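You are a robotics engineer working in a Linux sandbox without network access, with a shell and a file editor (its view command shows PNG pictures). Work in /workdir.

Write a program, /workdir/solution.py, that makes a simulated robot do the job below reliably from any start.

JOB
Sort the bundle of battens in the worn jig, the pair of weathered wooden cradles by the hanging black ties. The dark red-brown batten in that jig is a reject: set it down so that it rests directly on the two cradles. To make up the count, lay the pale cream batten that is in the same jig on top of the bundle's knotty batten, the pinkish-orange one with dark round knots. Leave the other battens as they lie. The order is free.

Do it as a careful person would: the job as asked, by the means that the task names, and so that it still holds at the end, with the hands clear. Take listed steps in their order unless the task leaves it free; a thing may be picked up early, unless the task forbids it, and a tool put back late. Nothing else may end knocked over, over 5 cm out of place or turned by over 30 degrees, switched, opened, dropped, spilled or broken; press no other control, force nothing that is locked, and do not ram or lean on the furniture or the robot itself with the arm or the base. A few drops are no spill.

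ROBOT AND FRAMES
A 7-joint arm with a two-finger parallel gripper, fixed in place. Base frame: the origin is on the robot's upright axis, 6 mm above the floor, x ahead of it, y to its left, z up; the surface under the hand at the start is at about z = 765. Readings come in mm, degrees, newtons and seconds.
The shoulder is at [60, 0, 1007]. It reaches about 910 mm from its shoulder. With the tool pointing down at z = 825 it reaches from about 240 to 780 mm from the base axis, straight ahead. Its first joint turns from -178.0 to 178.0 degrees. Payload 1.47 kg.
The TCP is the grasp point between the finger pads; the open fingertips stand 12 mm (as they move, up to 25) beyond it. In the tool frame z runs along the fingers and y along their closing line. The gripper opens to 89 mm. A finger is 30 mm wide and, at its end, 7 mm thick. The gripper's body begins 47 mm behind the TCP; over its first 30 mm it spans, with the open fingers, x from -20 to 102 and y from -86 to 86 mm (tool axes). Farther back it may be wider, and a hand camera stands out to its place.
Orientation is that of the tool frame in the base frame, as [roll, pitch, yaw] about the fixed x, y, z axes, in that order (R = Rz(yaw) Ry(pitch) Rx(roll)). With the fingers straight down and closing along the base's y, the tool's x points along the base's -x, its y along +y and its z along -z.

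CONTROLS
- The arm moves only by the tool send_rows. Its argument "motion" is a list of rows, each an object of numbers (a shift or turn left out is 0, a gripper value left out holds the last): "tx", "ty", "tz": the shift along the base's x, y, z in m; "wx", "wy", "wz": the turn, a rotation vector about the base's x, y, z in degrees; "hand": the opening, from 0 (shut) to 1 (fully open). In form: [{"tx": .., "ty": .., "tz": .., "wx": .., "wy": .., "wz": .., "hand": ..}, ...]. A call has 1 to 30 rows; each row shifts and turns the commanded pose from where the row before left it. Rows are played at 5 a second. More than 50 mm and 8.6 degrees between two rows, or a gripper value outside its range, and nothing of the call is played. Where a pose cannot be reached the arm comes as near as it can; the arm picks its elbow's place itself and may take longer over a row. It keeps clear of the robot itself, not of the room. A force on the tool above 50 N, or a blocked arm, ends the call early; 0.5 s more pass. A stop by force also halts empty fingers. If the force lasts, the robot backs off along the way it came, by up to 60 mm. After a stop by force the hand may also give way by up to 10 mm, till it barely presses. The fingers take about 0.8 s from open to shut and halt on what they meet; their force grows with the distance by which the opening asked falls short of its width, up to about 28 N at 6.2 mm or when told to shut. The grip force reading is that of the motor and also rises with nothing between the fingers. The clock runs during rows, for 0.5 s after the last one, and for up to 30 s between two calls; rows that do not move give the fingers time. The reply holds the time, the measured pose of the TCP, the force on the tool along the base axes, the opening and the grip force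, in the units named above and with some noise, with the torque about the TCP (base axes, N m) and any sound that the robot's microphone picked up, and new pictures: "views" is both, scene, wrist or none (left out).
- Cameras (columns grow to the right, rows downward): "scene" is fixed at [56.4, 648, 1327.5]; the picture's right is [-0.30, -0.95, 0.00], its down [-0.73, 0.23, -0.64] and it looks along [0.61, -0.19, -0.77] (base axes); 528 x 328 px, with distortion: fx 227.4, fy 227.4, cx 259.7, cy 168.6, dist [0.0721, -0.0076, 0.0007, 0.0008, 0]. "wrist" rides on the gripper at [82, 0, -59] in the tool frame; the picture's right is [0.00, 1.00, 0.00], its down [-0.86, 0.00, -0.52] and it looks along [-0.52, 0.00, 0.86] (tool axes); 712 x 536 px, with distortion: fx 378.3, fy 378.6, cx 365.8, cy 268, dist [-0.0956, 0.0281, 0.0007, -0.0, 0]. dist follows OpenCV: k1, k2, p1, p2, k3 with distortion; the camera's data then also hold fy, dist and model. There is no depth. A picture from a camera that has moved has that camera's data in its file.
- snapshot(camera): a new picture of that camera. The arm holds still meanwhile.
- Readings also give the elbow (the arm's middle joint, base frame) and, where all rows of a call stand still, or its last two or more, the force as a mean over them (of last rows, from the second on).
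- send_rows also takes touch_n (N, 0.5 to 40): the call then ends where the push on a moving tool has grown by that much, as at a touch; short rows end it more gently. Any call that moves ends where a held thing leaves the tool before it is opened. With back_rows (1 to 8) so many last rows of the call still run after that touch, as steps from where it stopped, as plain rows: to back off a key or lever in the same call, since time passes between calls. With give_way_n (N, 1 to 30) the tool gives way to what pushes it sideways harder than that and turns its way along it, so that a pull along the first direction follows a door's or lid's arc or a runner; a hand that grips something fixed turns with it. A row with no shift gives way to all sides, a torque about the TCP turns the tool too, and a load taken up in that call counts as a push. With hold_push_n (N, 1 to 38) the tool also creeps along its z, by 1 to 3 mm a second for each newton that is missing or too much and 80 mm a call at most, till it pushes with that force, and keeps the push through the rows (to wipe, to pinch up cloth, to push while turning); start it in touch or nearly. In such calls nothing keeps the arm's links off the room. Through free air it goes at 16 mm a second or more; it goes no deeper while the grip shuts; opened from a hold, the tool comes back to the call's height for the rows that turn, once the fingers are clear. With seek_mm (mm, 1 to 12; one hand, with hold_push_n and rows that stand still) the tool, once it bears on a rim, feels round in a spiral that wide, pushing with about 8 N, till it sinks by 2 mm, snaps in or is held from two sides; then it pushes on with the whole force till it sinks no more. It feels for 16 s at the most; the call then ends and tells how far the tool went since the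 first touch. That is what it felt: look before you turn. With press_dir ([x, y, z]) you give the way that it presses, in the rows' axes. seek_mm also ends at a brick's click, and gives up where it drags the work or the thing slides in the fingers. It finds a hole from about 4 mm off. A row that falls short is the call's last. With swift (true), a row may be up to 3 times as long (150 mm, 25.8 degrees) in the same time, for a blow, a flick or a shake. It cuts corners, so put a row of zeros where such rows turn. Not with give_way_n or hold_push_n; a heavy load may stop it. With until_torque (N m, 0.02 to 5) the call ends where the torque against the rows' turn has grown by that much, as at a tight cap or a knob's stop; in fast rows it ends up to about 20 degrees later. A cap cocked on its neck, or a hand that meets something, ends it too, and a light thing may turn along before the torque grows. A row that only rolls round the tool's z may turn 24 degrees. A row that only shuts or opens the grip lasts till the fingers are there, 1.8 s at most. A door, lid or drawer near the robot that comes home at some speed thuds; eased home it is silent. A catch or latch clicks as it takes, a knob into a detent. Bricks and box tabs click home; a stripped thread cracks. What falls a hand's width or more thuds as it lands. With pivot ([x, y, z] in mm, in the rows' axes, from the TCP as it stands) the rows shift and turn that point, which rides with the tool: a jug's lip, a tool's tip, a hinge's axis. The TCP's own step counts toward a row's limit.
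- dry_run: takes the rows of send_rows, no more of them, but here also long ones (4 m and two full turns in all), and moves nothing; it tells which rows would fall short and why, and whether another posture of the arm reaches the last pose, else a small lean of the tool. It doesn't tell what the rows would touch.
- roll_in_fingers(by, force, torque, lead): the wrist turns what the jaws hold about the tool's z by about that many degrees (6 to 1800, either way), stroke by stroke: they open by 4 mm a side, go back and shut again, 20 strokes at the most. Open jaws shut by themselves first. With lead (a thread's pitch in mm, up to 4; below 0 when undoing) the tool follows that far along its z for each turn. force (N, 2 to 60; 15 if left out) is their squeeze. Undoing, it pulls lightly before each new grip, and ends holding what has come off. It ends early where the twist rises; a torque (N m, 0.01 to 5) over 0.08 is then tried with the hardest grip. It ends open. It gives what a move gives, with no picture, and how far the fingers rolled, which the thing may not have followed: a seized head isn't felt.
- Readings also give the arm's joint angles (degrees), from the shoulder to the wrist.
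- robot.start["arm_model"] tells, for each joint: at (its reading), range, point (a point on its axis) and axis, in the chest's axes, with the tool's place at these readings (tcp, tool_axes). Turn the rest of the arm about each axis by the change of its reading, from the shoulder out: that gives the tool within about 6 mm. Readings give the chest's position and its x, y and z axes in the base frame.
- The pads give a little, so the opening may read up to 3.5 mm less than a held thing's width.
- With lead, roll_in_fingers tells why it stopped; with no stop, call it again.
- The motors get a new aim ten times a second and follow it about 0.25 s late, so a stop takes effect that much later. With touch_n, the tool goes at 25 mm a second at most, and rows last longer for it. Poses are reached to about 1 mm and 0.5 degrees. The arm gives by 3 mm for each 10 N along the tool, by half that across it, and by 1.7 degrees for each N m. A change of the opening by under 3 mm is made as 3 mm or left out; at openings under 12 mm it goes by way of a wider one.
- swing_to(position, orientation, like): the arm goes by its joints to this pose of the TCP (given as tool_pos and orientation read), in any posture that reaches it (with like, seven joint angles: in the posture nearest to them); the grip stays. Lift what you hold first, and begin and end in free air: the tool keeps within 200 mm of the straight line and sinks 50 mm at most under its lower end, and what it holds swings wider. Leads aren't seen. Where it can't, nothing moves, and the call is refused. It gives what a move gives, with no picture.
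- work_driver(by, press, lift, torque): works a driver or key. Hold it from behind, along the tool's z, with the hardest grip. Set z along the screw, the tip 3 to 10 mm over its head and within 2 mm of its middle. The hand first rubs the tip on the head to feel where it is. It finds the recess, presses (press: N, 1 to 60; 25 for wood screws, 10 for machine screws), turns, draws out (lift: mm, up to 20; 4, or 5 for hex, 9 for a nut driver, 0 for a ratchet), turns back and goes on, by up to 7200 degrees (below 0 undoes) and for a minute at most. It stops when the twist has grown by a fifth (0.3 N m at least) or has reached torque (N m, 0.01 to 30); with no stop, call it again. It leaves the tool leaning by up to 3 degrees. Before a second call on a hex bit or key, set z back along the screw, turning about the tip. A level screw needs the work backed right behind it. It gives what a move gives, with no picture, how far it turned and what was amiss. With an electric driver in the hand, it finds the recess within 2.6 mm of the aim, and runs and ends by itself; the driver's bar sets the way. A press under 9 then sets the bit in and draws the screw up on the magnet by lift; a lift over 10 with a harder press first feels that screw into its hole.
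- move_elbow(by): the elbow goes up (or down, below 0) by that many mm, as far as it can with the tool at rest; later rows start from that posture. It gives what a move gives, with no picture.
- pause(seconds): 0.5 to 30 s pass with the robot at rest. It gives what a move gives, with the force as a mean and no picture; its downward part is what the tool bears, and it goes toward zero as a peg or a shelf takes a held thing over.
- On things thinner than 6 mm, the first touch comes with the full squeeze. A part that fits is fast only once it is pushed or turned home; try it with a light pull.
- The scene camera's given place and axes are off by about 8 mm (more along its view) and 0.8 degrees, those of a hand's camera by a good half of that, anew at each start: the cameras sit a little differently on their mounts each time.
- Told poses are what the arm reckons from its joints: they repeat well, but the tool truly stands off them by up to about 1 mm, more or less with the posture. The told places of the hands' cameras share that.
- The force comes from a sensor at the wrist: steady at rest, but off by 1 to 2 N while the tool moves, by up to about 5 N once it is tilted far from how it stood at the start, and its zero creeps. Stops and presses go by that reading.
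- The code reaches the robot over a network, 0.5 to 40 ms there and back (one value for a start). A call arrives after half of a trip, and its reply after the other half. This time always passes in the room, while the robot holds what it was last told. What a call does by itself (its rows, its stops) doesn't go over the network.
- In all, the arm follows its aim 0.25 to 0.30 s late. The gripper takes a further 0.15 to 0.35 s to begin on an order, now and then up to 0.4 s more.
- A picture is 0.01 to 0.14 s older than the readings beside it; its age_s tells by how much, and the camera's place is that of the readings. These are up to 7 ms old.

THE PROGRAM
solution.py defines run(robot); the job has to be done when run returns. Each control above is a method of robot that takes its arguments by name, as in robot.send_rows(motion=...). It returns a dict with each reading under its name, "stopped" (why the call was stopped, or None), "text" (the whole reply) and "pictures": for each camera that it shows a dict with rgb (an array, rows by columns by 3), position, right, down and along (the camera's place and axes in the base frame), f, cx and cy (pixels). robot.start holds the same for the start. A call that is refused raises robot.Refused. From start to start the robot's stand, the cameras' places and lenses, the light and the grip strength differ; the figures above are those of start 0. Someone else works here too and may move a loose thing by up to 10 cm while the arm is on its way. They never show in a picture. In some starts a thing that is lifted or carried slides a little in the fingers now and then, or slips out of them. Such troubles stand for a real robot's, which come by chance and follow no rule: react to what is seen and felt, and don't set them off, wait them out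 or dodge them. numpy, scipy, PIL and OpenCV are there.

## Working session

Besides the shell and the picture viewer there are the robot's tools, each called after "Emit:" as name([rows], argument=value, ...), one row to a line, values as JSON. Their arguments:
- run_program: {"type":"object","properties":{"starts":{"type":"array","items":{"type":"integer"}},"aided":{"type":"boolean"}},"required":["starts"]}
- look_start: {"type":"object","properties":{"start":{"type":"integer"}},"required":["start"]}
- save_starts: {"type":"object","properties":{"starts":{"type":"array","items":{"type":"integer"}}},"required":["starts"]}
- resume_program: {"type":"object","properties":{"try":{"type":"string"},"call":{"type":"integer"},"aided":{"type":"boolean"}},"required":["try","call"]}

Start 0 reads:
clock: 0.0
tool_pos: [417.0, 201.0, 1039.4]
orientation: [180.0, 0.0, 180.0]
wrist_force: [0.0, 0.0, 0.0]
torque: [0.0, 0.0, 0.0]
grip_width: 88.8
grasp_force: 0.1
joint angles: [65.1, -16.1, -31.4, 119.0, -8.6, 75.0, -143.1]
elbow: [69.3, -45.9, 1300.9]
chest position: [0.1, 0.2, 1007.1]
chest axes: [[1.0, -0.0001, 0.0], [0.0001, 1.0, 0.0], [0.0, 0.0, 1.0]]
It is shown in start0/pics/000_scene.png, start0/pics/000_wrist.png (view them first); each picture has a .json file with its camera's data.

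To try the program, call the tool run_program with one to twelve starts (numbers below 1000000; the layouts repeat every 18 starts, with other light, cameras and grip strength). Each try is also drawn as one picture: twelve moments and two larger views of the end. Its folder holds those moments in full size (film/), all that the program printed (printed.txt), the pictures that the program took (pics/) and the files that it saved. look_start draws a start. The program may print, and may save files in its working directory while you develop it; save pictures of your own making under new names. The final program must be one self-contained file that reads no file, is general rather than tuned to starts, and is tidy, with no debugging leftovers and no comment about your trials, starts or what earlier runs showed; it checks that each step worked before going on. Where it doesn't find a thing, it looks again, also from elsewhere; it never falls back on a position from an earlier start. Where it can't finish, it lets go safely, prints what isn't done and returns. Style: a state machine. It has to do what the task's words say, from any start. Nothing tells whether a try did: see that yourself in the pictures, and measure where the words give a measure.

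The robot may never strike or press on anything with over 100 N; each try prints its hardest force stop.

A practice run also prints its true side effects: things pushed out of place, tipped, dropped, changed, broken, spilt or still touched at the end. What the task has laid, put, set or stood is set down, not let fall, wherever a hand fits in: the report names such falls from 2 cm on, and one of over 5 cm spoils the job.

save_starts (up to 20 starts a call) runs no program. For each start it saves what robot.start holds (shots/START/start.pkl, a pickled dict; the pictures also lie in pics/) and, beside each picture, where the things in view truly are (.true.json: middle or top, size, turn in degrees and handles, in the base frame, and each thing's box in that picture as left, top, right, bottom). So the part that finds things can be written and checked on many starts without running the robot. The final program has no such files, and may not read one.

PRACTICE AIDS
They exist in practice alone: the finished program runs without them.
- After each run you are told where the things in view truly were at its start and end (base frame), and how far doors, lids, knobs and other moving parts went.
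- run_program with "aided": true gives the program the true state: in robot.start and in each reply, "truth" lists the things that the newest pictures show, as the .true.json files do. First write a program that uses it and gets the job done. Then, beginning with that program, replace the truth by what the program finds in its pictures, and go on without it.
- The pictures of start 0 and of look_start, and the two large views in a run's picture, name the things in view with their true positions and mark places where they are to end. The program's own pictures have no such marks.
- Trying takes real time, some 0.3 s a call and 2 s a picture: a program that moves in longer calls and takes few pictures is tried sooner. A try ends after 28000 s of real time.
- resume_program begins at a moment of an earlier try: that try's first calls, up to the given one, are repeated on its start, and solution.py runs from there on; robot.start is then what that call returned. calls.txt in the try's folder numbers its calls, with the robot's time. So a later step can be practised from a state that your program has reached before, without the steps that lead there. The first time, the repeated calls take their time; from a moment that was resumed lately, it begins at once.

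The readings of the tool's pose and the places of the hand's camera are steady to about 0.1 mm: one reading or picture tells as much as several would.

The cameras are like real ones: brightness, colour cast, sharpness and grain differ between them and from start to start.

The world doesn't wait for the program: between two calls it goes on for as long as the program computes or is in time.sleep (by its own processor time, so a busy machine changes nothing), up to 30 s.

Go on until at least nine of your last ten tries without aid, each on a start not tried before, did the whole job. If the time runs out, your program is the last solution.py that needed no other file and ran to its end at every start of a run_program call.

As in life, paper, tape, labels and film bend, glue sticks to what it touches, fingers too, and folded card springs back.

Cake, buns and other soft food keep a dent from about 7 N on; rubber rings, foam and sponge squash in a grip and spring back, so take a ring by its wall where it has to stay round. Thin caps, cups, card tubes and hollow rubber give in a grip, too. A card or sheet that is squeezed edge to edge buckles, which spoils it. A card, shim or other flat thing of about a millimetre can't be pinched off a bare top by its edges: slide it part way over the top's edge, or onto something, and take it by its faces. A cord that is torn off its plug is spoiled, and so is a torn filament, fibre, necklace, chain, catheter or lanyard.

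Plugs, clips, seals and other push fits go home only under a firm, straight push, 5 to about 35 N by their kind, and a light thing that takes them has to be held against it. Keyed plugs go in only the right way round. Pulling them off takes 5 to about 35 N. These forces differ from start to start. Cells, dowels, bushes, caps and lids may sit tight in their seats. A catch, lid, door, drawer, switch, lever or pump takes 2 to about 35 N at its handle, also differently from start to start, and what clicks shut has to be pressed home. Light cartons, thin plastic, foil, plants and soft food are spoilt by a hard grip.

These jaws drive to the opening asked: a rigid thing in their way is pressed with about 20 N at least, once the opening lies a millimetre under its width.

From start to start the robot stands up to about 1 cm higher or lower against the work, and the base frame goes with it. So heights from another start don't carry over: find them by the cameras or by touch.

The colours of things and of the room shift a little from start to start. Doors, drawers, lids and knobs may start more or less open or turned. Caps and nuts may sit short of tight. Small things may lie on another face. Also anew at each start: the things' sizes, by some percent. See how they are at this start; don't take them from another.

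View /workdir/start0/pics/000_scene.png

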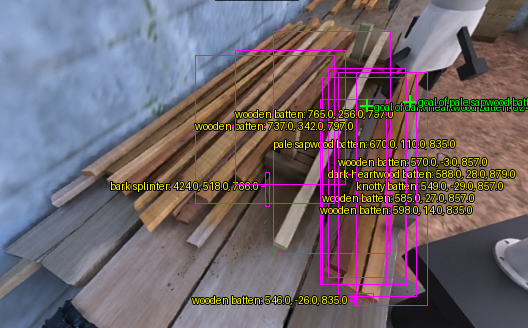

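View /workdir/start0/pics/000_wrist.png

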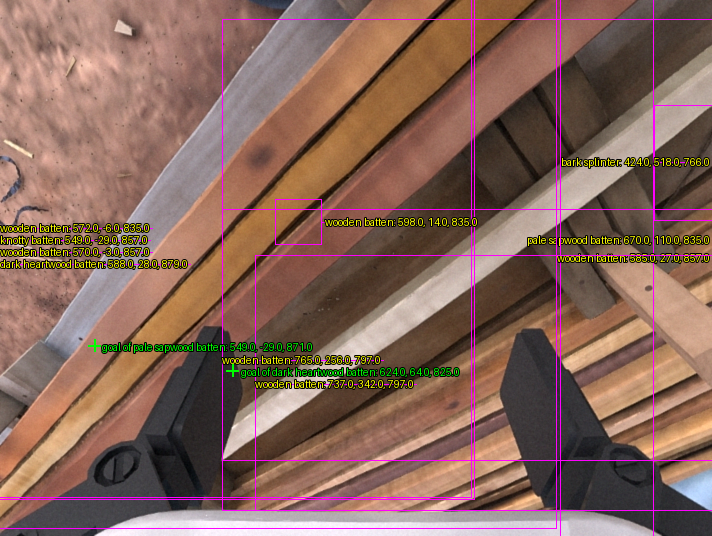

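```bash
cd /workdir; ls -laR . | head -50; cat start0/pics/*.json; nproc; free -g; python3 -V; pip list 2>/dev/null
```

```text
.:
total 16
drwxr-xr-x  4 agent agent 4096 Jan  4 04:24 .
drwxr-xr-x 22 root  root  4096 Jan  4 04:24 ..
drwxr-xr-x  2 agent agent 4096 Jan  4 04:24 pics
drwxr-xr-x  3 agent agent 4096 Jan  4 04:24 start0

./pics:
total 8
drwxr-xr-x 2 agent agent 4096 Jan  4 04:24 .
drwxr-xr-x 4 agent agent 4096 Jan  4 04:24 ..

./start0:
total 12
drwxr-xr-x 3 agent agent 4096 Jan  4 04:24 .
drwxr-xr-x 4 agent agent 4096 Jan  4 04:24 ..
drwxr-xr-x 2 agent agent 4096 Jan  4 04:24 pics

./start0/pics:
total 896
drwxr-xr-x 2 agent agent   4096 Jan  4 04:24 .
drwxr-xr-x 3 agent agent   4096 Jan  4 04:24 ..
-rw-r--r-- 1 agent agent    274 Jan  1  1970 000_scene.json
-rw-r--r-- 1 agent agent 277600 Jan  1  1970 000_scene.png
-rw-r--r-- 1 agent agent    270 Jan  1  1970 000_wrist.json
-rw-r--r-- 1 agent agent 620971 Jan  1  1970 000_wrist.png
{"position": [56.4, 648.0, 1327.5], "right": [-0.2978, -0.9546, 0.0], "down": [-0.7336, 0.2288, -0.6399], "along": [0.6109, -0.1905, -0.7685], "f": 227.4, "cx": 259.7, "cy": 168.6, "fy": 227.4, "dist": [0.0721, -0.0076, 0.0007, 0.0008, 0], "model": "radial", "age_s": 0.095}{"position": [335.3, 199.3, 1096.9], "right": [-0.0005, 1.0, 0.0012], "down": [0.8563, -0.0001, 0.5164], "along": [0.5165, 0.0014, -0.8563], "f": 378.3, "cx": 365.8, "cy": 268.0, "fy": 378.6, "dist": [-0.0956, 0.0281, 0.0007, -0.0, 0], "model": "radial", "age_s": 0.036}2
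               total        used        free      shared  buff/cache   available
Mem:               3           0           3           0           0           3
Swap:              0           0           0
Python 3.13.15
```

Emit:
save_starts(starts=[0,1,2,3,4,5,6,7,8,9,10,11,12,13,14,15,16,17])

```text
shots/0: start.pkl, pics/000_scene.true.json, pics/000_wrist.true.json
shots/1: start.pkl, pics/000_scene.true.json, pics/000_wrist.true.json
shots/2: start.pkl, pics/000_scene.true.json, pics/000_wrist.true.json
shots/3: start.pkl, pics/000_scene.true.json, pics/000_wrist.true.json
shots/4: start.pkl, pics/000_scene.true.json, pics/000_wrist.true.json
shots/5: start.pkl, pics/000_scene.true.json, pics/000_wrist.true.json
shots/6: start.pkl, pics/000_scene.true.json, pics/000_wrist.true.json
shots/7: start.pkl, pics/000_scene.true.json, pics/000_wrist.true.json
shots/8: start.pkl, pics/000_scene.true.json, pics/000_wrist.true.json
shots/9: start.pkl, pics/000_scene.true.json, pics/000_wrist.true.json
shots/10: start.pkl, pics/000_scene.true.json, pics/000_wrist.true.json
shots/11: start.pkl, pics/000_scene.true.json, pics/000_wrist.true.json
shots/12: start.pkl, pics/000_scene.true.json, pics/000_wrist.true.json
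shots/13: start.pkl, pics/000_scene.true.json, pics/000_wrist.true.json
shots/14: start.pkl, pics/000_scene.true.json, pics/000_wrist.true.json
shots/15: start.pkl, pics/000_scene.true.json, pics/000_wrist.true.json
shots/16: start.pkl, pics/000_scene.true.json, pics/000_wrist.true.json
shots/17: start.pkl, pics/000_scene.true.json, pics/000_wrist.true.json
```

```bash
cd /workdir; python3 -c "
import numpy, scipy, cv2, PIL
print(numpy.__version__, scipy.__version__, cv2.__version__, PIL.__version__)
try:
    import matplotlib; print('mpl')
except Exception as e: print(e)
try:
    import sklearn; print('sk')
except Exception as e: print(e)
"; ls shots shots/0 shots/0/pics; cat shots/0/pics/*.true.json
```

```text
2.3.5 1.16.1 4.12.0 12.3.0
No module named 'matplotlib'
No module named 'sklearn'
shots:
0
1
10
11
12
13
14
15
16
17
2
3
4
5
6
7
8
9

shots/0:
pics
start.pkl

shots/0/pics:
000_scene.json
000_scene.png
000_scene.true.json
000_wrist.json
000_wrist.png
000_wrist.true.json
{"time_s": 0.0, "things": [{"name": "dark heartwood batten", "centre": [588.0, 28.0, 879.0], "size": [1267.0, 32.0, 22.0], "yaw": -45.0, "tilt": 0, "foot_top_z": [868.0, 890.0], "box": [328, 68, 405, 277]}, {"name": "worn bundling jig", "top": [624.0, 64.0, 825.0], "size": [1360.0, 220.0], "yaw": -45.0}, {"name": "pale sapwood batten", "centre": [670.0, 110.0, 835.0], "size": [1259.0, 32.0, 22.0], "yaw": -45.0, "tilt": 0, "foot_top_z": [824.0, 846.0], "box": [273, 31, 390, 253]}, {"name": "knotty batten", "centre": [549.0, -29.0, 857.0], "size": [1314.0, 32.0, 22.0], "yaw": -46.0, "tilt": 0, "foot_top_z": [846.0, 868.0], "box": [356, 72, 427, 305]}, {"name": "wooden batten", "centre": [585.0, 27.0, 857.0], "size": [1283.0, 32.0, 22.0], "yaw": -46.0, "tilt": 0, "foot_top_z": [846.0, 868.0], "box":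 [322, 77, 406, 284]}, {"name": "wooden batten", "centre": [570.0, -3.0, 857.0], "size": [1313.0, 32.0, 22.0], "yaw": -46.0, "tilt": 0, "foot_top_z": [846.0, 868.0], "box": [338, 72, 416, 296]}, {"name": "wooden batten", "centre": [572.0, -6.0, 835.0], "size": [1306.0, 32.0, 22.0], "yaw": -46.0, "tilt": 0, "foot_top_z": [824.0, 846.0]}, {"name": "wooden batten", "centre": [598.0, 14.0, 835.0], "size": [1310.0, 32.0, 22.0], "yaw": -46.0, "tilt": 0, "foot_top_z": [824.0, 846.0], "box": [320, 99, 386, 284]}, {"name": "wooden batten", "centre": [546.0, -26.0, 835.0], "size": [1302.0, 32.0, 22.0], "yaw": -46.0, "tilt": 0, "foot_top_z": [824.0, 846.0], "box": [354, 293, 373, 305]}, {"name": "wooden batten", "centre": [737.0, 342.0, 797.0], "size": [959.0, 40.0, 20.0], "yaw": -49.0, "tilt": 0, "foot_top_z": [786.0, 807.0], "box": [195, 55, 334, 203]}, {"name": "bark splinter", "centre": [424.0, 518.0, 766.0], "size": [105.0, 67.0, 5.0], "yaw": -45.0, "tilt": 0, "foot_top_z": [764.0, 769.0], "box": [265, 172, 269, 206]}, {"name": "wooden batten", "centre": [765.0, 256.0, 797.0], "size": [923.0, 32.0, 22.0], "yaw": -48.0, "tilt": 0, "foot_top_z": [786.0, 808.0], "box": [235, 50, 345, 184]}]}{"time_s": 0.0, "things": [{"name": "dark heartwood batten", "centre": [588.0, 28.0, 879.0], "size": [1267.0, 32.0, 22.0], "yaw": -45.0, "tilt": 0, "foot_top_z": [868.0, 890.0], "box": [-4, -12, 653, 536]}, {"name": "worn bundling jig", "top": [624.0, 64.0, 825.0], "size": [1360.0, 220.0], "yaw": -45.0}, {"name": "pale sapwood batten", "centre": [670.0, 110.0, 835.0], "size": [1259.0, 32.0, 22.0], "yaw": -45.0, "tilt": 0, "foot_top_z": [824.0, 846.0], "box": [222, 19, 736, 460]}, {"name": "knotty batten", "centre": [549.0, -29.0, 857.0], "size": [1314.0, 32.0, 22.0], "yaw": -46.0, "tilt": 0, "foot_top_z":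 [846.0, 868.0], "box": [-4, -19, 471, 497]}, {"name": "wooden batten", "centre": [585.0, 27.0, 857.0], "size": [1283.0, 32.0, 22.0], "yaw": -46.0, "tilt": 0, "foot_top_z": [846.0, 868.0], "box": [-4, -16, 560, 538]}, {"name": "wooden batten", "centre": [570.0, -3.0, 857.0], "size": [1313.0, 32.0, 22.0], "yaw": -46.0, "tilt": 0, "foot_top_z": [846.0, 868.0], "box": [-4, -16, 556, 528]}, {"name": "wooden batten", "centre": [572.0, -6.0, 835.0], "size": [1306.0, 32.0, 22.0], "yaw": -46.0, "tilt": 0, "foot_top_z": [824.0, 846.0], "box": [-4, -19, 474, 499]}, {"name": "wooden batten", "centre": [598.0, 14.0, 835.0], "size": [1310.0, 32.0, 22.0], "yaw": -46.0, "tilt": 0, "foot_top_z": [824.0, 846.0], "box": [275, 199, 321, 244]}, {"name": "wooden batten", "centre": [546.0, -26.0, 835.0], "size": [1302.0, 32.0, 22.0], "yaw": -46.0, "tilt": 0, "foot_top_z": [824.0, 846.0]}, {"name": "wooden batten", "centre": [737.0, 342.0, 797.0], "size": [959.0, 40.0, 20.0], "yaw": -49.0, "tilt": 0, "foot_top_z": [786.0, 807.0], "box": [255, 255, 739, 510]}, {"name": "bark splinter", "centre": [424.0, 518.0, 766.0], "size": [105.0, 67.0, 5.0], "yaw": -45.0, "tilt": 0, "foot_top_z": [764.0, 769.0], "box": [654, 105, 734, 220]}, {"name": "wooden batten", "centre": [765.0, 256.0, 797.0], "size": [923.0, 32.0, 22.0], "yaw": -48.0, "tilt": 0, "foot_top_z": [786.0, 808.0], "box": [222, 209, 738, 510]}]}
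```

```bash
cd /workdir; cat > show_truth.py <<'E'
import json,pickle,numpy as np
for s in range(18):
    st=pickle.load(open(f'shots/{s}/start.pkl','rb'))
    th={}
    for c in('scene','wrist'):
        for t in json.load(open(f'shots/{s}/pics/000_{c}.true.json'))['things']:
            th[(t['name'],tuple(t.get('centre',t.get('top'))))]=t
    jig=[t for t in th.values() if 'jig' in t['name']]
    print('==',s,st['tool_pos'],st['orientation'],st['pictures']['scene']['position'],jig)
    j=jig[0];a=np.radians(j['yaw']);u=np.array([np.cos(a),np.sin(a)]);v=np.array([-u[1],u[0]])
    for t in th.values():
        if 'centre' in t:
            d=np.array(t['centre'])-j['top']
            print('   %-24s u %6.0f v %6.0f dz %4.0f'%(t['name'],d[:2]@u,d[:2]@v,d[2]),t['size'],t['yaw'],t['tilt'],t['centre'])
E
python3 show_truth.py; python3 -c "
import pickle
st=pickle.load(open('shots/0/start.pkl','rb'))
for k,v in st.items():
    if k!='pictures': print(k,v)
print({k:(v if k!='rgb' else v.shape) for k,v in st['pictures']['wrist'].items()})
"
```

```text
== 0 [417.0, 201.0, 1039.4] [180.0, 0.0, 180.0] [  56.4  648.  1327.5] [{'name': 'worn bundling jig', 'top': [624.0, 64.0, 825.0], 'size': [1360.0, 220.0], 'yaw': -45.0}]
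   dark heartwood batten    u     -0 v    -51 dz   54 [1267.0, 32.0, 22.0] -45.0 0 [588.0, 28.0, 879.0]
   pale sapwood batten      u      0 v     65 dz   10 [1259.0, 32.0, 22.0] -45.0 0 [670.0, 110.0, 835.0]
   knotty batten            u     13 v   -119 dz   32 [1314.0, 32.0, 22.0] -46.0 0 [549.0, -29.0, 857.0]
   wooden batten            u     -1 v    -54 dz   32 [1283.0, 32.0, 22.0] -46.0 0 [585.0, 27.0, 857.0]
   wooden batten            u      9 v    -86 dz   32 [1313.0, 32.0, 22.0] -46.0 0 [570.0, -3.0, 857.0]
   wooden batten            u     13 v    -86 dz   10 [1306.0, 32.0, 22.0] -46.0 0 [572.0, -6.0, 835.0]
   wooden batten            u     17 v    -54 dz   10 [1310.0, 32.0, 22.0] -46.0 0 [598.0, 14.0, 835.0]
   wooden batten            u      8 v   -119 dz   10 [1302.0, 32.0, 22.0] -46.0 0 [546.0, -26.0, 835.0]
   wooden batten            u   -117 v    276 dz  -28 [959.0, 40.0, 20.0] -49.0 0 [737.0, 342.0, 797.0]
   bark splinter            u   -462 v    180 dz  -59 [105.0, 67.0, 5.0] -45.0 0 [424.0, 518.0, 766.0]
   wooden batten            u    -36 v    235 dz  -28 [923.0, 32.0, 22.0] -48.0 0 [765.0, 256.0, 797.0]
== 1 [440.1, 302.0, 1034.9] [-179.9, 0.0, -180.0] [ 402.9  648.1 1487.5] [{'name': 'worn bundling jig', 'top': [696.0, 56.0, 826.0], 'size': [1360.0, 220.0], 'yaw': -51.0}]
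   dark heartwood batten    u      1 v    -50 dz   55 [1267.0, 32.0, 22.0] -51.0 0 [658.0, 24.0, 881.0]
   pale sapwood batten      u      0 v     65 dz   11 [1259.0, 32.0, 22.0] -51.0 0 [747.0, 97.0, 837.0]
   knotty batten            u     13 v   -119 dz   33 [1314.0, 32.0, 22.0] -52.0 0 [612.0, -29.0, 859.0]
   bark splinter            u   -463 v    178 dz  -58 [100.0, 65.0, 5.0] -51.0 0 [543.0, 528.0, 768.0]
   wooden batten            u     -2 v    -53 dz   33 [1283.0, 32.0, 22.0] -52.0 0 [654.0, 24.0, 859.0]
   wooden batten            u     10 v    -85 dz   33 [1313.0, 32.0, 22.0] -52.0 0 [636.0, -5.0, 859.0]
   wooden batten            u     13 v    -85 dz   11 [1306.0, 32.0, 22.0] -52.0 0 [638.0, -8.0, 837.0]
   wooden batten            u     18 v    -53 dz   11 [1310.0, 32.0, 22.0] -52.0 0 [666.0, 9.0, 837.0]
   wooden batten            u   -118 v    277 dz  -27 [956.0, 40.0, 22.0] -55.0 0 [837.0, 322.0, 799.0]
== 2 [450.9, 5.1, 1053.5] [179.9, 0.1, 179.8] [ 220.8  642.1 1326.3] [{'name': 'worn bundling jig', 'top': [616.0, 96.0, 825.0], 'size': [1360.0, 220.0], 'yaw': -39.0}]
   dark heartwood batten    u     -1 v    -50 dz   55 [1267.0, 32.0, 22.0] -39.0 0 [584.0, 58.0, 880.0]
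   pale sapwood batten      u      0 v     65 dz   11 [1259.0, 32.0, 22.0] -39.0 0 [657.0, 146.0, 836.0]
   knotty batten            u     12 v   -119 dz   33 [1314.0, 32.0, 22.0] -40.0 0 [551.0, -4.0, 858.0]
   wooden batten            u      9 v    -86 dz   33 [1313.0, 32.0, 22.0] -40.0 0 [569.0, 24.0, 858.0]
   wooden batten            u      8 v   -118 dz   11 [1302.0, 32.0, 22.0] -40.0 0 [548.0, -1.0, 836.0]
   wooden batten            u     -2 v    -53 dz   33 [1283.0, 32.0, 22.0] -40.0 0 [581.0, 56.0, 858.0]
   wooden batten            u     16 v    -53 dz   11 [1310.0, 32.0, 22.0] -40.0 0 [595.0, 45.0, 836.0]
== 3 [374.1, 138.1, 1031.8] [-180.0, 0.0, -180.0] [  56.   648.4 1491.5] [{'name': 'worn bundling jig', 'top': [723.0, 136.0, 829.0], 'size': [1360.0, 220.0], 'yaw': -46.0}]
   dark heartwood batten    u      0 v    -50 dz   55 [1267.0, 32.0, 22.0] -46.0 0 [687.0, 101.0, 884.0]
   pale sapwood batten      u      0 v     65 dz   11 [1259.0, 32.0, 22.0] -46.0 0 [770.0, 181.0, 840.0]
   knotty batten            u     13 v   -119 dz   33 [1314.0, 32.0, 22.0] -47.0 0 [646.0, 44.0, 862.0]
   wooden batten            u      9 v   -119 dz   11 [1302.0, 32.0, 22.0] -47.0 0 [644.0, 47.0, 840.0]
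   wooden batten            u      9 v    -85 dz   33 [1313.0, 32.0, 22.0] -47.0 0 [668.0, 70.0, 862.0]
   wooden batten            u     -1 v    -53 dz   33 [1283.0, 32.0, 22.0] -47.0 0 [684.0, 100.0, 862.0]
   wooden batten            u     13 v    -86 dz   11 [1306.0, 32.0, 22.0] -47.0 0 [670.0, 67.0, 840.0]
   wooden batten            u     16 v    -53 dz   11 [1310.0, 32.0, 22.0] -47.0 0 [696.0, 87.0, 840.0]
== 4 [381.5, -248.8, 1068.7] [179.9, -0.1, -180.0] [  51.7  643.3 1337.4] [{'name': 'worn bundling jig', 'top': [679.0, 144.0, 834.0], 'size': [1360.0, 220.0], 'yaw': -39.0}]
   dark heartwood batten    u     -1 v    -50 dz   55 [1267.0, 32.0, 22.0] -39.0 0 [647.0, 106.0, 889.0]
   pale sapwood batten      u     -0 v     65 dz   11 [1259.0, 32.0, 22.0] -39.0 0 [720.0, 195.0, 845.0]
   knotty batten            u     12 v   -118 dz   33 [1314.0, 32.0, 22.0] -40.0 0 [614.0, 45.0, 867.0]
   wooden batten            u      8 v   -118 dz   11 [1302.0, 32.0, 22.0] -40.0 0 [611.0, 47.0, 845.0]
== 5 [472.9, -175.5, 1073.3] [-180.0, 0.0, 179.9] [  55.5  646.  1488.1] [{'name': 'worn bundling jig', 'top': [646.0, 112.0, 825.0], 'size': [1360.0, 220.0], 'yaw': -47.0}]
   dark heartwood batten    u      0 v    -50 dz   55 [1267.0, 32.0, 22.0] -47.0 0 [610.0, 78.0, 880.0]
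   pale sapwood batten      u     -0 v     66 dz   11 [1259.0, 32.0, 22.0] -47.0 0 [694.0, 157.0, 836.0]
   knotty batten            u     14 v   -118 dz   33 [1314.0, 32.0, 22.0] -47.0 0 [569.0, 21.0, 858.0]
   wooden batten            u     10 v   -118 dz   11 [1302.0, 32.0, 22.0] -47.0 0 [567.0, 24.0, 836.0]
   wooden batten            u     11 v    -85 dz   33 [1313.0, 32.0, 22.0] -47.0 0 [591.0, 46.0, 858.0]
   wooden batten            u     -1 v    -52 dz   33 [1283.0, 32.0, 22.0] -47.0 0 [607.0, 77.0, 858.0]
== 6 [387.8, -56.7, 1080.9] [179.9, 0.0, 180.0] [ 225.   645.7 1333.3] [{'name': 'worn bundling jig', 'top': [764.0, 147.0, 830.0], 'size': [1360.0, 220.0], 'yaw': -45.0}]
   dark heartwood batten    u      1 v    -50 dz   55 [1267.0, 32.0, 22.0] -45.0 0 [729.0, 111.0, 885.0]
   pale sapwood batten      u      0 v     65 dz   11 [1259.0, 32.0, 22.0] -45.0 0 [810.0, 193.0, 841.0]
   knotty batten            u     13 v   -120 dz   33 [1314.0, 32.0, 22.0] -46.0 0 [689.0, 53.0, 863.0]
   wooden batten            u     10 v   -119 dz   11 [1302.0, 32.0, 22.0] -46.0 0 [687.0, 56.0, 841.0]
   wooden batten            u     10 v    -86 dz   33 [1313.0, 32.0, 22.0] -46.0 0 [710.0, 79.0, 863.0]
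   wooden batten            u     13 v    -86 dz   11 [1306.0, 32.0, 22.0] -46.0 0 [713.0, 77.0, 841.0]
   wooden batten            u     -1 v    -54 dz   33 [1283.0, 32.0, 22.0] -46.0 0 [725.0, 110.0, 863.0]
== 7 [376.8, 105.8, 1121.3] [-179.9, 0.0, -179.9] [  55.2  499.6 1495.8] [{'name': 'worn bundling jig', 'top': [625.0, 229.0, 834.0], 'size': [1360.0, 220.0], 'yaw': -42.0}]
   dark heartwood batten    u      0 v    -50 dz   55 [1267.0, 32.0, 22.0] -42.0 0 [592.0, 192.0, 889.0]
   pale sapwood batten      u     -0 v     66 dz   11 [1259.0, 32.0, 22.0] -42.0 0 [669.0, 278.0, 845.0]
   knotty batten            u     14 v   -118 dz   33 [1314.0, 32.0, 22.0] -42.0 0 [556.0, 132.0, 867.0]
   wooden batten            u     10 v    -85 dz   33 [1313.0, 32.0, 22.0] -42.0 0 [576.0, 159.0, 867.0]
   wooden batten            u      9 v   -118 dz   11 [1302.0, 32.0, 22.0] -42.0 0 [553.0, 135.0, 845.0]
   wooden batten            u     -1 v    -52 dz   33 [1283.0, 32.0, 22.0] -42.0 0 [589.0, 191.0, 867.0]
== 8 [421.4, 272.0, 1123.1] [-180.0, 0.0, -179.9] [  54.7  647.6 1496. ] [{'name': 'worn bundling jig', 'top': [651.0, 146.0, 834.0], 'size': [1360.0, 220.0], 'yaw': -50.0}]
   dark heartwood batten    u     -1 v    -50 dz   55 [1267.0, 32.0, 22.0] -50.0 0 [612.0, 114.0, 889.0]
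   pale sapwood batten      u      1 v     65 dz   11 [1259.0, 32.0, 22.0] -50.0 0 [701.0, 187.0, 845.0]
   knotty batten            u     12 v   -120 dz   33 [1314.0, 32.0, 22.0] -51.0 0 [567.0, 60.0, 867.0]
   wooden batten            u     -2 v    -53 dz   33 [1283.0, 32.0, 22.0] -51.0 0 [609.0, 113.0, 867.0]
   wooden batten            u      8 v    -87 dz   33 [1313.0, 32.0, 22.0] -51.0 0 [590.0, 84.0, 867.0]
   wooden batten            u      8 v   -119 dz   11 [1302.0, 32.0, 22.0] -51.0 0 [565.0, 63.0, 845.0]
   wooden batten            u     13 v    -86 dz   11 [1306.0, 32.0, 22.0] -51.0 0 [593.0, 81.0, 845.0]
   wooden batten            u     17 v    -53 dz   11 [1310.0, 32.0, 22.0] -51.0 0 [621.0, 99.0, 845.0]
== 9 [325.7, 401.9, 1076.9] [-180.0, 0.1, -179.9] [  54.5  500.1 1321.6] [{'name': 'worn bundling jig', 'top': [565.0, 215.0, 820.0], 'size': [1360.0, 220.0], 'yaw': -38.0}]
   dark heartwood batten    u     -0 v    -50 dz   55 [1267.0, 32.0, 22.0] -38.0 0 [534.0, 176.0, 875.0]
   pale sapwood batten      u      1 v     65 dz   11 [1259.0, 32.0, 22.0] -38.0 0 [606.0, 266.0, 831.0]
   knotty batten            u     12 v   -118 dz   33 [1314.0, 32.0, 22.0] -39.0 0 [502.0, 115.0, 853.0]
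   wooden batten            u     -2 v    -52 dz   33 [1283.0, 32.0, 22.0] -39.0 0 [531.0, 175.0, 853.0]
   wooden batten            u      9 v    -86 dz   33 [1313.0, 32.0, 22.0] -39.0 0 [519.0, 142.0, 853.0]
   bark splinter            u   -462 v    182 dz  -58 [104.0, 67.0, 5.0] -38.0 0 [313.0, 643.0, 762.0]
   wooden batten            u     17 v    -53 dz   11 [1310.0, 32.0, 22.0] -39.0 0 [546.0, 163.0, 831.0]
   wooden batten            u     12 v    -86 dz   11 [1306.0, 32.0, 22.0] -39.0 0 [522.0, 140.0, 831.0]
   wooden batten            u   -116 v    278 dz  -28 [987.0, 42.0, 21.0] -42.0 0 [645.0, 505.0, 792.0]
   wooden batten            u      8 v   -118 dz   11 [1302.0, 32.0, 22.0] -39.0 0 [499.0, 117.0, 831.0]
== 10 [424.8, -323.5, 1057.6] [179.9, 0.1, 179.6] [ 216.3  641.8 1339.8] [{'name': 'worn bundling jig', 'top': [468.0, -456.0, 834.0], 'size': [1360.0, 220.0], 'yaw': -88.0}]
   dark heartwood batten    u      0 v    -50 dz   55 [1267.0, 32.0, 22.0] -88.0 0 [418.0, -458.0, 889.0]
   pale sapwood batten      u      0 v     65 dz   11 [1259.0, 32.0, 22.0] -88.0 0 [533.0, -454.0, 845.0]
   knotty batten            u     13 v   -119 dz   33 [1314.0, 32.0, 22.0] -89.0 0 [350.0, -473.0, 867.0]
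   wooden batten            u     -2 v    -53 dz   33 [1283.0, 32.0, 22.0] -89.0 0 [415.0, -456.0, 867.0]
   wooden batten            u     10 v    -85 dz   33 [1313.0, 32.0, 22.0] -89.0 0 [383.0, -469.0, 867.0]
   wooden batten            u     17 v    -53 dz   11 [1310.0, 32.0, 22.0] -89.0 0 [416.0, -475.0, 845.0]
   wooden batten            u     13 v    -86 dz   11 [1306.0, 32.0, 22.0] -89.0 0 [383.0, -472.0, 845.0]
   wooden batten            u      9 v   -118 dz   11 [1302.0, 32.0, 22.0] -89.0 0 [350.0, -469.0, 845.0]
   wooden batten            u    -37 v    235 dz  -27 [970.0, 34.0, 22.0] -91.0 0 [702.0, -411.0, 807.0]
   wooden batten            u   -118 v    276 dz  -27 [948.0, 40.0, 22.0] -92.0 0 [740.0, -328.0, 807.0]
   wooden batten            u     55 v    218 dz  -49 [1527.0, 36.0, 22.0] -91.0 0 [688.0, -503.0, 785.0]
   wooden batten            u     30 v    280 dz  -49 [1410.0, 38.0, 22.0] -91.0 0 [749.0, -476.0, 785.0]
== 11 [376.1, 108.8, 1093.2] [-180.0, 0.0, -180.0] [  56.3  498.9 1327.3] [{'name': 'worn bundling jig', 'top': [697.0, 202.0, 825.0], 'size': [1360.0, 220.0], 'yaw': -40.0}]
   dark heartwood batten    u     -0 v    -50 dz   55 [1267.0, 32.0, 22.0] -40.0 0 [665.0, 164.0, 880.0]
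   pale sapwood batten      u      0 v     65 dz   11 [1259.0, 32.0, 22.0] -40.0 0 [739.0, 252.0, 836.0]
   knotty batten            u     12 v   -119 dz   33 [1314.0, 32.0, 22.0] -41.0 0 [630.0, 103.0, 858.0]
   wooden batten            u      8 v   -119 dz   11 [1302.0, 32.0, 22.0] -41.0 0 [627.0, 106.0, 836.0]
   wooden batten            u      9 v    -85 dz   33 [1313.0, 32.0, 22.0] -41.0 0 [649.0, 131.0, 858.0]
   wooden batten            u     -2 v    -52 dz   33 [1283.0, 32.0, 22.0] -41.0 0 [662.0, 163.0, 858.0]
== 12 [419.7, -74.1, 1109.8] [179.9, 0.0, 180.0] [  50.   495.9 1500.7] [{'name': 'worn bundling jig', 'top': [693.0, 190.0, 839.0], 'size': [1360.0, 220.0], 'yaw': -49.0}]
   dark heartwood batten    u     -0 v    -50 dz   55 [1267.0, 32.0, 22.0] -49.0 0 [655.0, 157.0, 894.0]
   pale sapwood batten      u      0 v     65 dz   11 [1259.0, 32.0, 22.0] -49.0 0 [742.0, 232.0, 850.0]
   knotty batten            u     13 v   -119 dz   33 [1314.0, 32.0, 22.0] -50.0 0 [612.0, 102.0, 872.0]
   wooden batten            u      9 v   -119 dz   11 [1302.0, 32.0, 22.0] -50.0 0 [609.0, 105.0, 850.0]
   wooden batten            u     10 v    -87 dz   33 [1313.0, 32.0, 22.0] -50.0 0 [634.0, 126.0, 872.0]
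   wooden batten            u     -1 v    -53 dz   33 [1283.0, 32.0, 22.0] -50.0 0 [652.0, 156.0, 872.0]
== 13 [388.1, 185.3, 1071.3] [-180.0, 0.0, 180.0] [  57.4  648.4 1342.2] [{'name': 'worn bundling jig', 'top': [667.0, -8.0, 838.0], 'size': [1360.0, 220.0], 'yaw': -51.0}]
   dark heartwood batten    u      0 v    -50 dz   55 [1267.0, 32.0, 22.0] -51.0 0 [628.0, -40.0, 893.0]
   pale sapwood batten      u      1 v     65 dz   11 [1259.0, 32.0, 22.0] -51.0 0 [718.0, 32.0, 849.0]
   knotty batten            u     13 v   -119 dz   33 [1314.0, 32.0, 22.0] -52.0 0 [583.0, -93.0, 871.0]
   wooden batten            u     -1 v    -53 dz   33 [1283.0, 32.0, 22.0] -52.0 0 [625.0, -41.0, 871.0]
   wooden batten            u     10 v    -86 dz   33 [1313.0, 32.0, 22.0] -52.0 0 [606.0, -70.0, 871.0]
   wooden batten            u     10 v   -118 dz   11 [1302.0, 32.0, 22.0] -52.0 0 [581.0, -90.0, 849.0]
   wooden batten            u     13 v    -85 dz   11 [1306.0, 32.0, 22.0] -52.0 0 [609.0, -72.0, 849.0]
   wooden batten            u     18 v    -53 dz   11 [1310.0, 32.0, 22.0] -52.0 0 [637.0, -55.0, 849.0]
   bark splinter            u   -463 v    178 dz  -58 [104.0, 67.0, 5.0] -51.0 0 [514.0, 464.0, 780.0]
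== 14 [375.0, -114.1, 1064.8] [-180.0, 0.0, -179.9] [  52.9  495.2 1333.6] [{'name': 'worn bundling jig', 'top': [590.0, 120.0, 832.0], 'size': [1360.0, 220.0], 'yaw': -46.0}]
   dark heartwood batten    u      0 v    -50 dz   54 [1267.0, 32.0, 22.0] -46.0 0 [554.0, 85.0, 886.0]
   pale sapwood batten      u     -0 v     66 dz   10 [1259.0, 32.0, 22.0] -46.0 0 [637.0, 166.0, 842.0]
   knotty batten            u     13 v   -119 dz   32 [1314.0, 32.0, 22.0] -46.0 0 [514.0, 28.0, 864.0]
   wooden batten            u      9 v   -119 dz   10 [1302.0, 32.0, 22.0] -46.0 0 [511.0, 31.0, 842.0]
   wooden batten            u      9 v    -85 dz   32 [1313.0, 32.0, 22.0] -46.0 0 [535.0, 54.0, 864.0]
   wooden batten            u     14 v    -85 dz   10 [1306.0, 32.0, 22.0] -46.0 0 [538.0, 51.0, 842.0]
   wooden batten            u     -1 v    -53 dz   32 [1283.0, 32.0, 22.0] -46.0 0 [551.0, 84.0, 864.0]
   wooden batten            u     17 v    -53 dz   10 [1310.0, 32.0, 22.0] -46.0 0 [564.0, 71.0, 842.0]
== 15 [279.8, 398.4, 1024.2] [-179.9, -0.1, 180.0] [ 399.8  499.  1325.7] [{'name': 'worn bundling jig', 'top': [676.0, 177.0, 825.0], 'size': [1360.0, 220.0], 'yaw': -50.0}]
   dark heartwood batten    u     -1 v    -50 dz   55 [1267.0, 32.0, 22.0] -50.0 0 [637.0, 145.0, 880.0]
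   pale sapwood batten      u     -1 v     65 dz   11 [1259.0, 32.0, 22.0] -50.0 0 [725.0, 219.0, 836.0]
   knotty batten            u     13 v   -119 dz   33 [1314.0, 32.0, 22.0] -50.0 0 [593.0, 91.0, 858.0]
   bark splinter            u   -464 v    177 dz  -58 [106.0, 68.0, 5.0] -50.0 0 [513.0, 646.0, 767.0]
== 16 [456.3, -78.7, 1036.2] [180.0, 0.1, -180.0] [  54.2  495.7 1490.3] [{'name': 'worn bundling jig', 'top': [679.0, 4.0, 828.0], 'size': [1360.0, 220.0], 'yaw': -51.0}]
   dark heartwood batten    u     -0 v    -50 dz   55 [1267.0, 32.0, 22.0] -51.0 0 [640.0, -27.0, 883.0]
   pale sapwood batten      u      0 v     65 dz   11 [1259.0, 32.0, 22.0] -51.0 0 [730.0, 45.0, 839.0]
   knotty batten            u     12 v   -118 dz   33 [1314.0, 32.0, 22.0] -52.0 0 [595.0, -80.0, 861.0]
   wooden batten            u      8 v   -119 dz   11 [1302.0, 32.0, 22.0] -52.0 0 [592.0, -77.0, 839.0]
   wooden batten            u      9 v    -86 dz   33 [1313.0, 32.0, 22.0] -52.0 0 [618.0, -57.0, 861.0]
   wooden batten            u     -2 v    -53 dz   33 [1283.0, 32.0, 22.0] -52.0 0 [637.0, -28.0, 861.0]
== 17 [387.7, -56.2, 1086.4] [-180.0, 0.0, -180.0] [  50.4  643.9 1496.9] [{'name': 'worn bundling jig', 'top': [621.0, 103.0, 834.0], 'size': [1360.0, 220.0], 'yaw': -47.0}]
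   dark heartwood batten    u      0 v    -50 dz   55 [1267.0, 32.0, 22.0] -47.0 0 [585.0, 69.0, 889.0]
   pale sapwood batten      u     -1 v     65 dz   11 [1259.0, 32.0, 22.0] -47.0 0 [668.0, 148.0, 845.0]
   knotty batten            u     14 v   -118 dz   33 [1314.0, 32.0, 22.0] -47.0 0 [544.0, 12.0, 867.0]
   wooden batten            u     10 v   -119 dz   11 [1302.0, 32.0, 22.0] -47.0 0 [541.0, 15.0, 845.0]
   wooden batten            u     10 v    -86 dz   33 [1313.0, 32.0, 22.0] -47.0 0 [565.0, 37.0, 867.0]
   wooden batten            u     14 v    -85 dz   11 [1306.0, 32.0, 22.0] -47.0 0 [568.0, 35.0, 845.0]
   wooden batten            u     -2 v    -53 dz   33 [1283.0, 32.0, 22.0] -47.0 0 [581.0, 68.0, 867.0]
stopped None
text clock: 0.0
tool_pos: [417.0, 201.0, 1039.4]
orientation: [180.0, 0.0, 180.0]
wrist_force: [0.0, 0.0, 0.0]
torque: [0.0, 0.0, 0.0]
grip_width: 88.8
grasp_force: 0.1
joint angles: [65.1, -16.1, -31.4, 119.0, -8.6, 75.0, -143.1]
elbow: [69.3, -45.9, 1300.9]
chest position: [0.1, 0.2, 1007.1]
chest axes: [[1.0, -0.0001, 0.0], [0.0001, 1.0, 0.0], [0.0, 0.0, 1.0]]
clock 0.0
tool_pos [417.0, 201.0, 1039.4]
orientation [180.0, 0.0, 180.0]
wrist_force [0.0, 0.0, 0.0]
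torque [0.0, 0.0, 0.0]
grip_width 88.8
grasp_force 0.1
joint angles [65.1, -16.1, -31.4, 119.0, -8.6, 75.0, -143.1]
elbow [69.3, -45.9, 1300.9]
chest position [0.1, 0.2, 1007.1]
chest axes [[1.0, -0.0001, 0.0], [0.0001, 1.0, 0.0], [0.0, 0.0, 1.0]]
arm_model {'at': [65.06, -16.08, -31.39, 118.99, -8.58, 74.99, -143.12], 'range': [[-175.0, 175.0], [-116.0, 118.0], [-175.0, 175.0], [-3.0, 181.0], [-175.0, 175.0], [-95.0, 178.0], [-175.0, 175.0]], 'point': [[60.0, 0.0, 0.0], [60.0, 0.0, 0.0], [25.8, -73.6, 281.5], [68.7, -46.1, 294.0], [356.1, 155.3, 279.3], [356.1, 155.3, 279.3], [416.8, 201.0, 182.3]], 'axis': [[0.0, 0.0, 1.0], [-0.9067, 0.4217, 0.0], [-0.1168, -0.2511, 0.9609], [-0.5629, 0.8138, 0.1443], [0.7723, 0.5801, -0.2588], [-0.6005, 0.7996, 0.0002], [0.0, 0.0002, -1.0]], 'slides': [False, False, False, False, False, False, False], 'tcp': [416.8, 201.0, 32.5], 'tool_axes': [[-1.0, -0.0005, 0.0], [-0.0005, 1.0, 0.0002], [0.0, 0.0002, -1.0]]}
{'position': array([ 335.3,  199.3, 1096.9]), 'right': array([-5.0e-04,  1.0e+00,  1.2e-03]), 'down': array([ 8.563e-01, -1.000e-04,  5.164e-01]), 'along': array([ 0.5165,  0.0014, -0.8563]), 'f': 378.3, 'cx': 365.8, 'cy': 268.0, 'fy': 378.6, 'dist': array([-0.0956,  0.0281,  0.0007, -0.    ,  0.    ]), 'model': 'radial', 'age_s': 0.036, 'rgb': (536, 712, 3)}
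```

```bash
cd /workdir; mkdir -p dbg; python3 -c "
from PIL import Image
for k in range(3):
    im=Image.new('RGB',(528*3,328*2*1))
    for i in range(6):
        im.paste(Image.open(f'shots/{k*6+i}/pics/000_scene.png').convert('RGB').resize((528,328)),((i%3)*528,(i//3)*328))
    im.save(f'dbg/scenes{k}.png')
    im=Image.new('RGB',(712*3,536*2*1))
    for i in range(6):
        im.paste(Image.open(f'shots/{k*6+i}/pics/000_wrist.png').convert('RGB').resize((712,536)),((i%3)*712,(i//3)*536))
    im.save(f'dbg/wrists{k}.png')
Image.open('shots/0/pics/000_scene.png').resize((528*3,328*3),Image.LANCZOS).save('dbg/s0.png')
"
```

```text
(no output)
```

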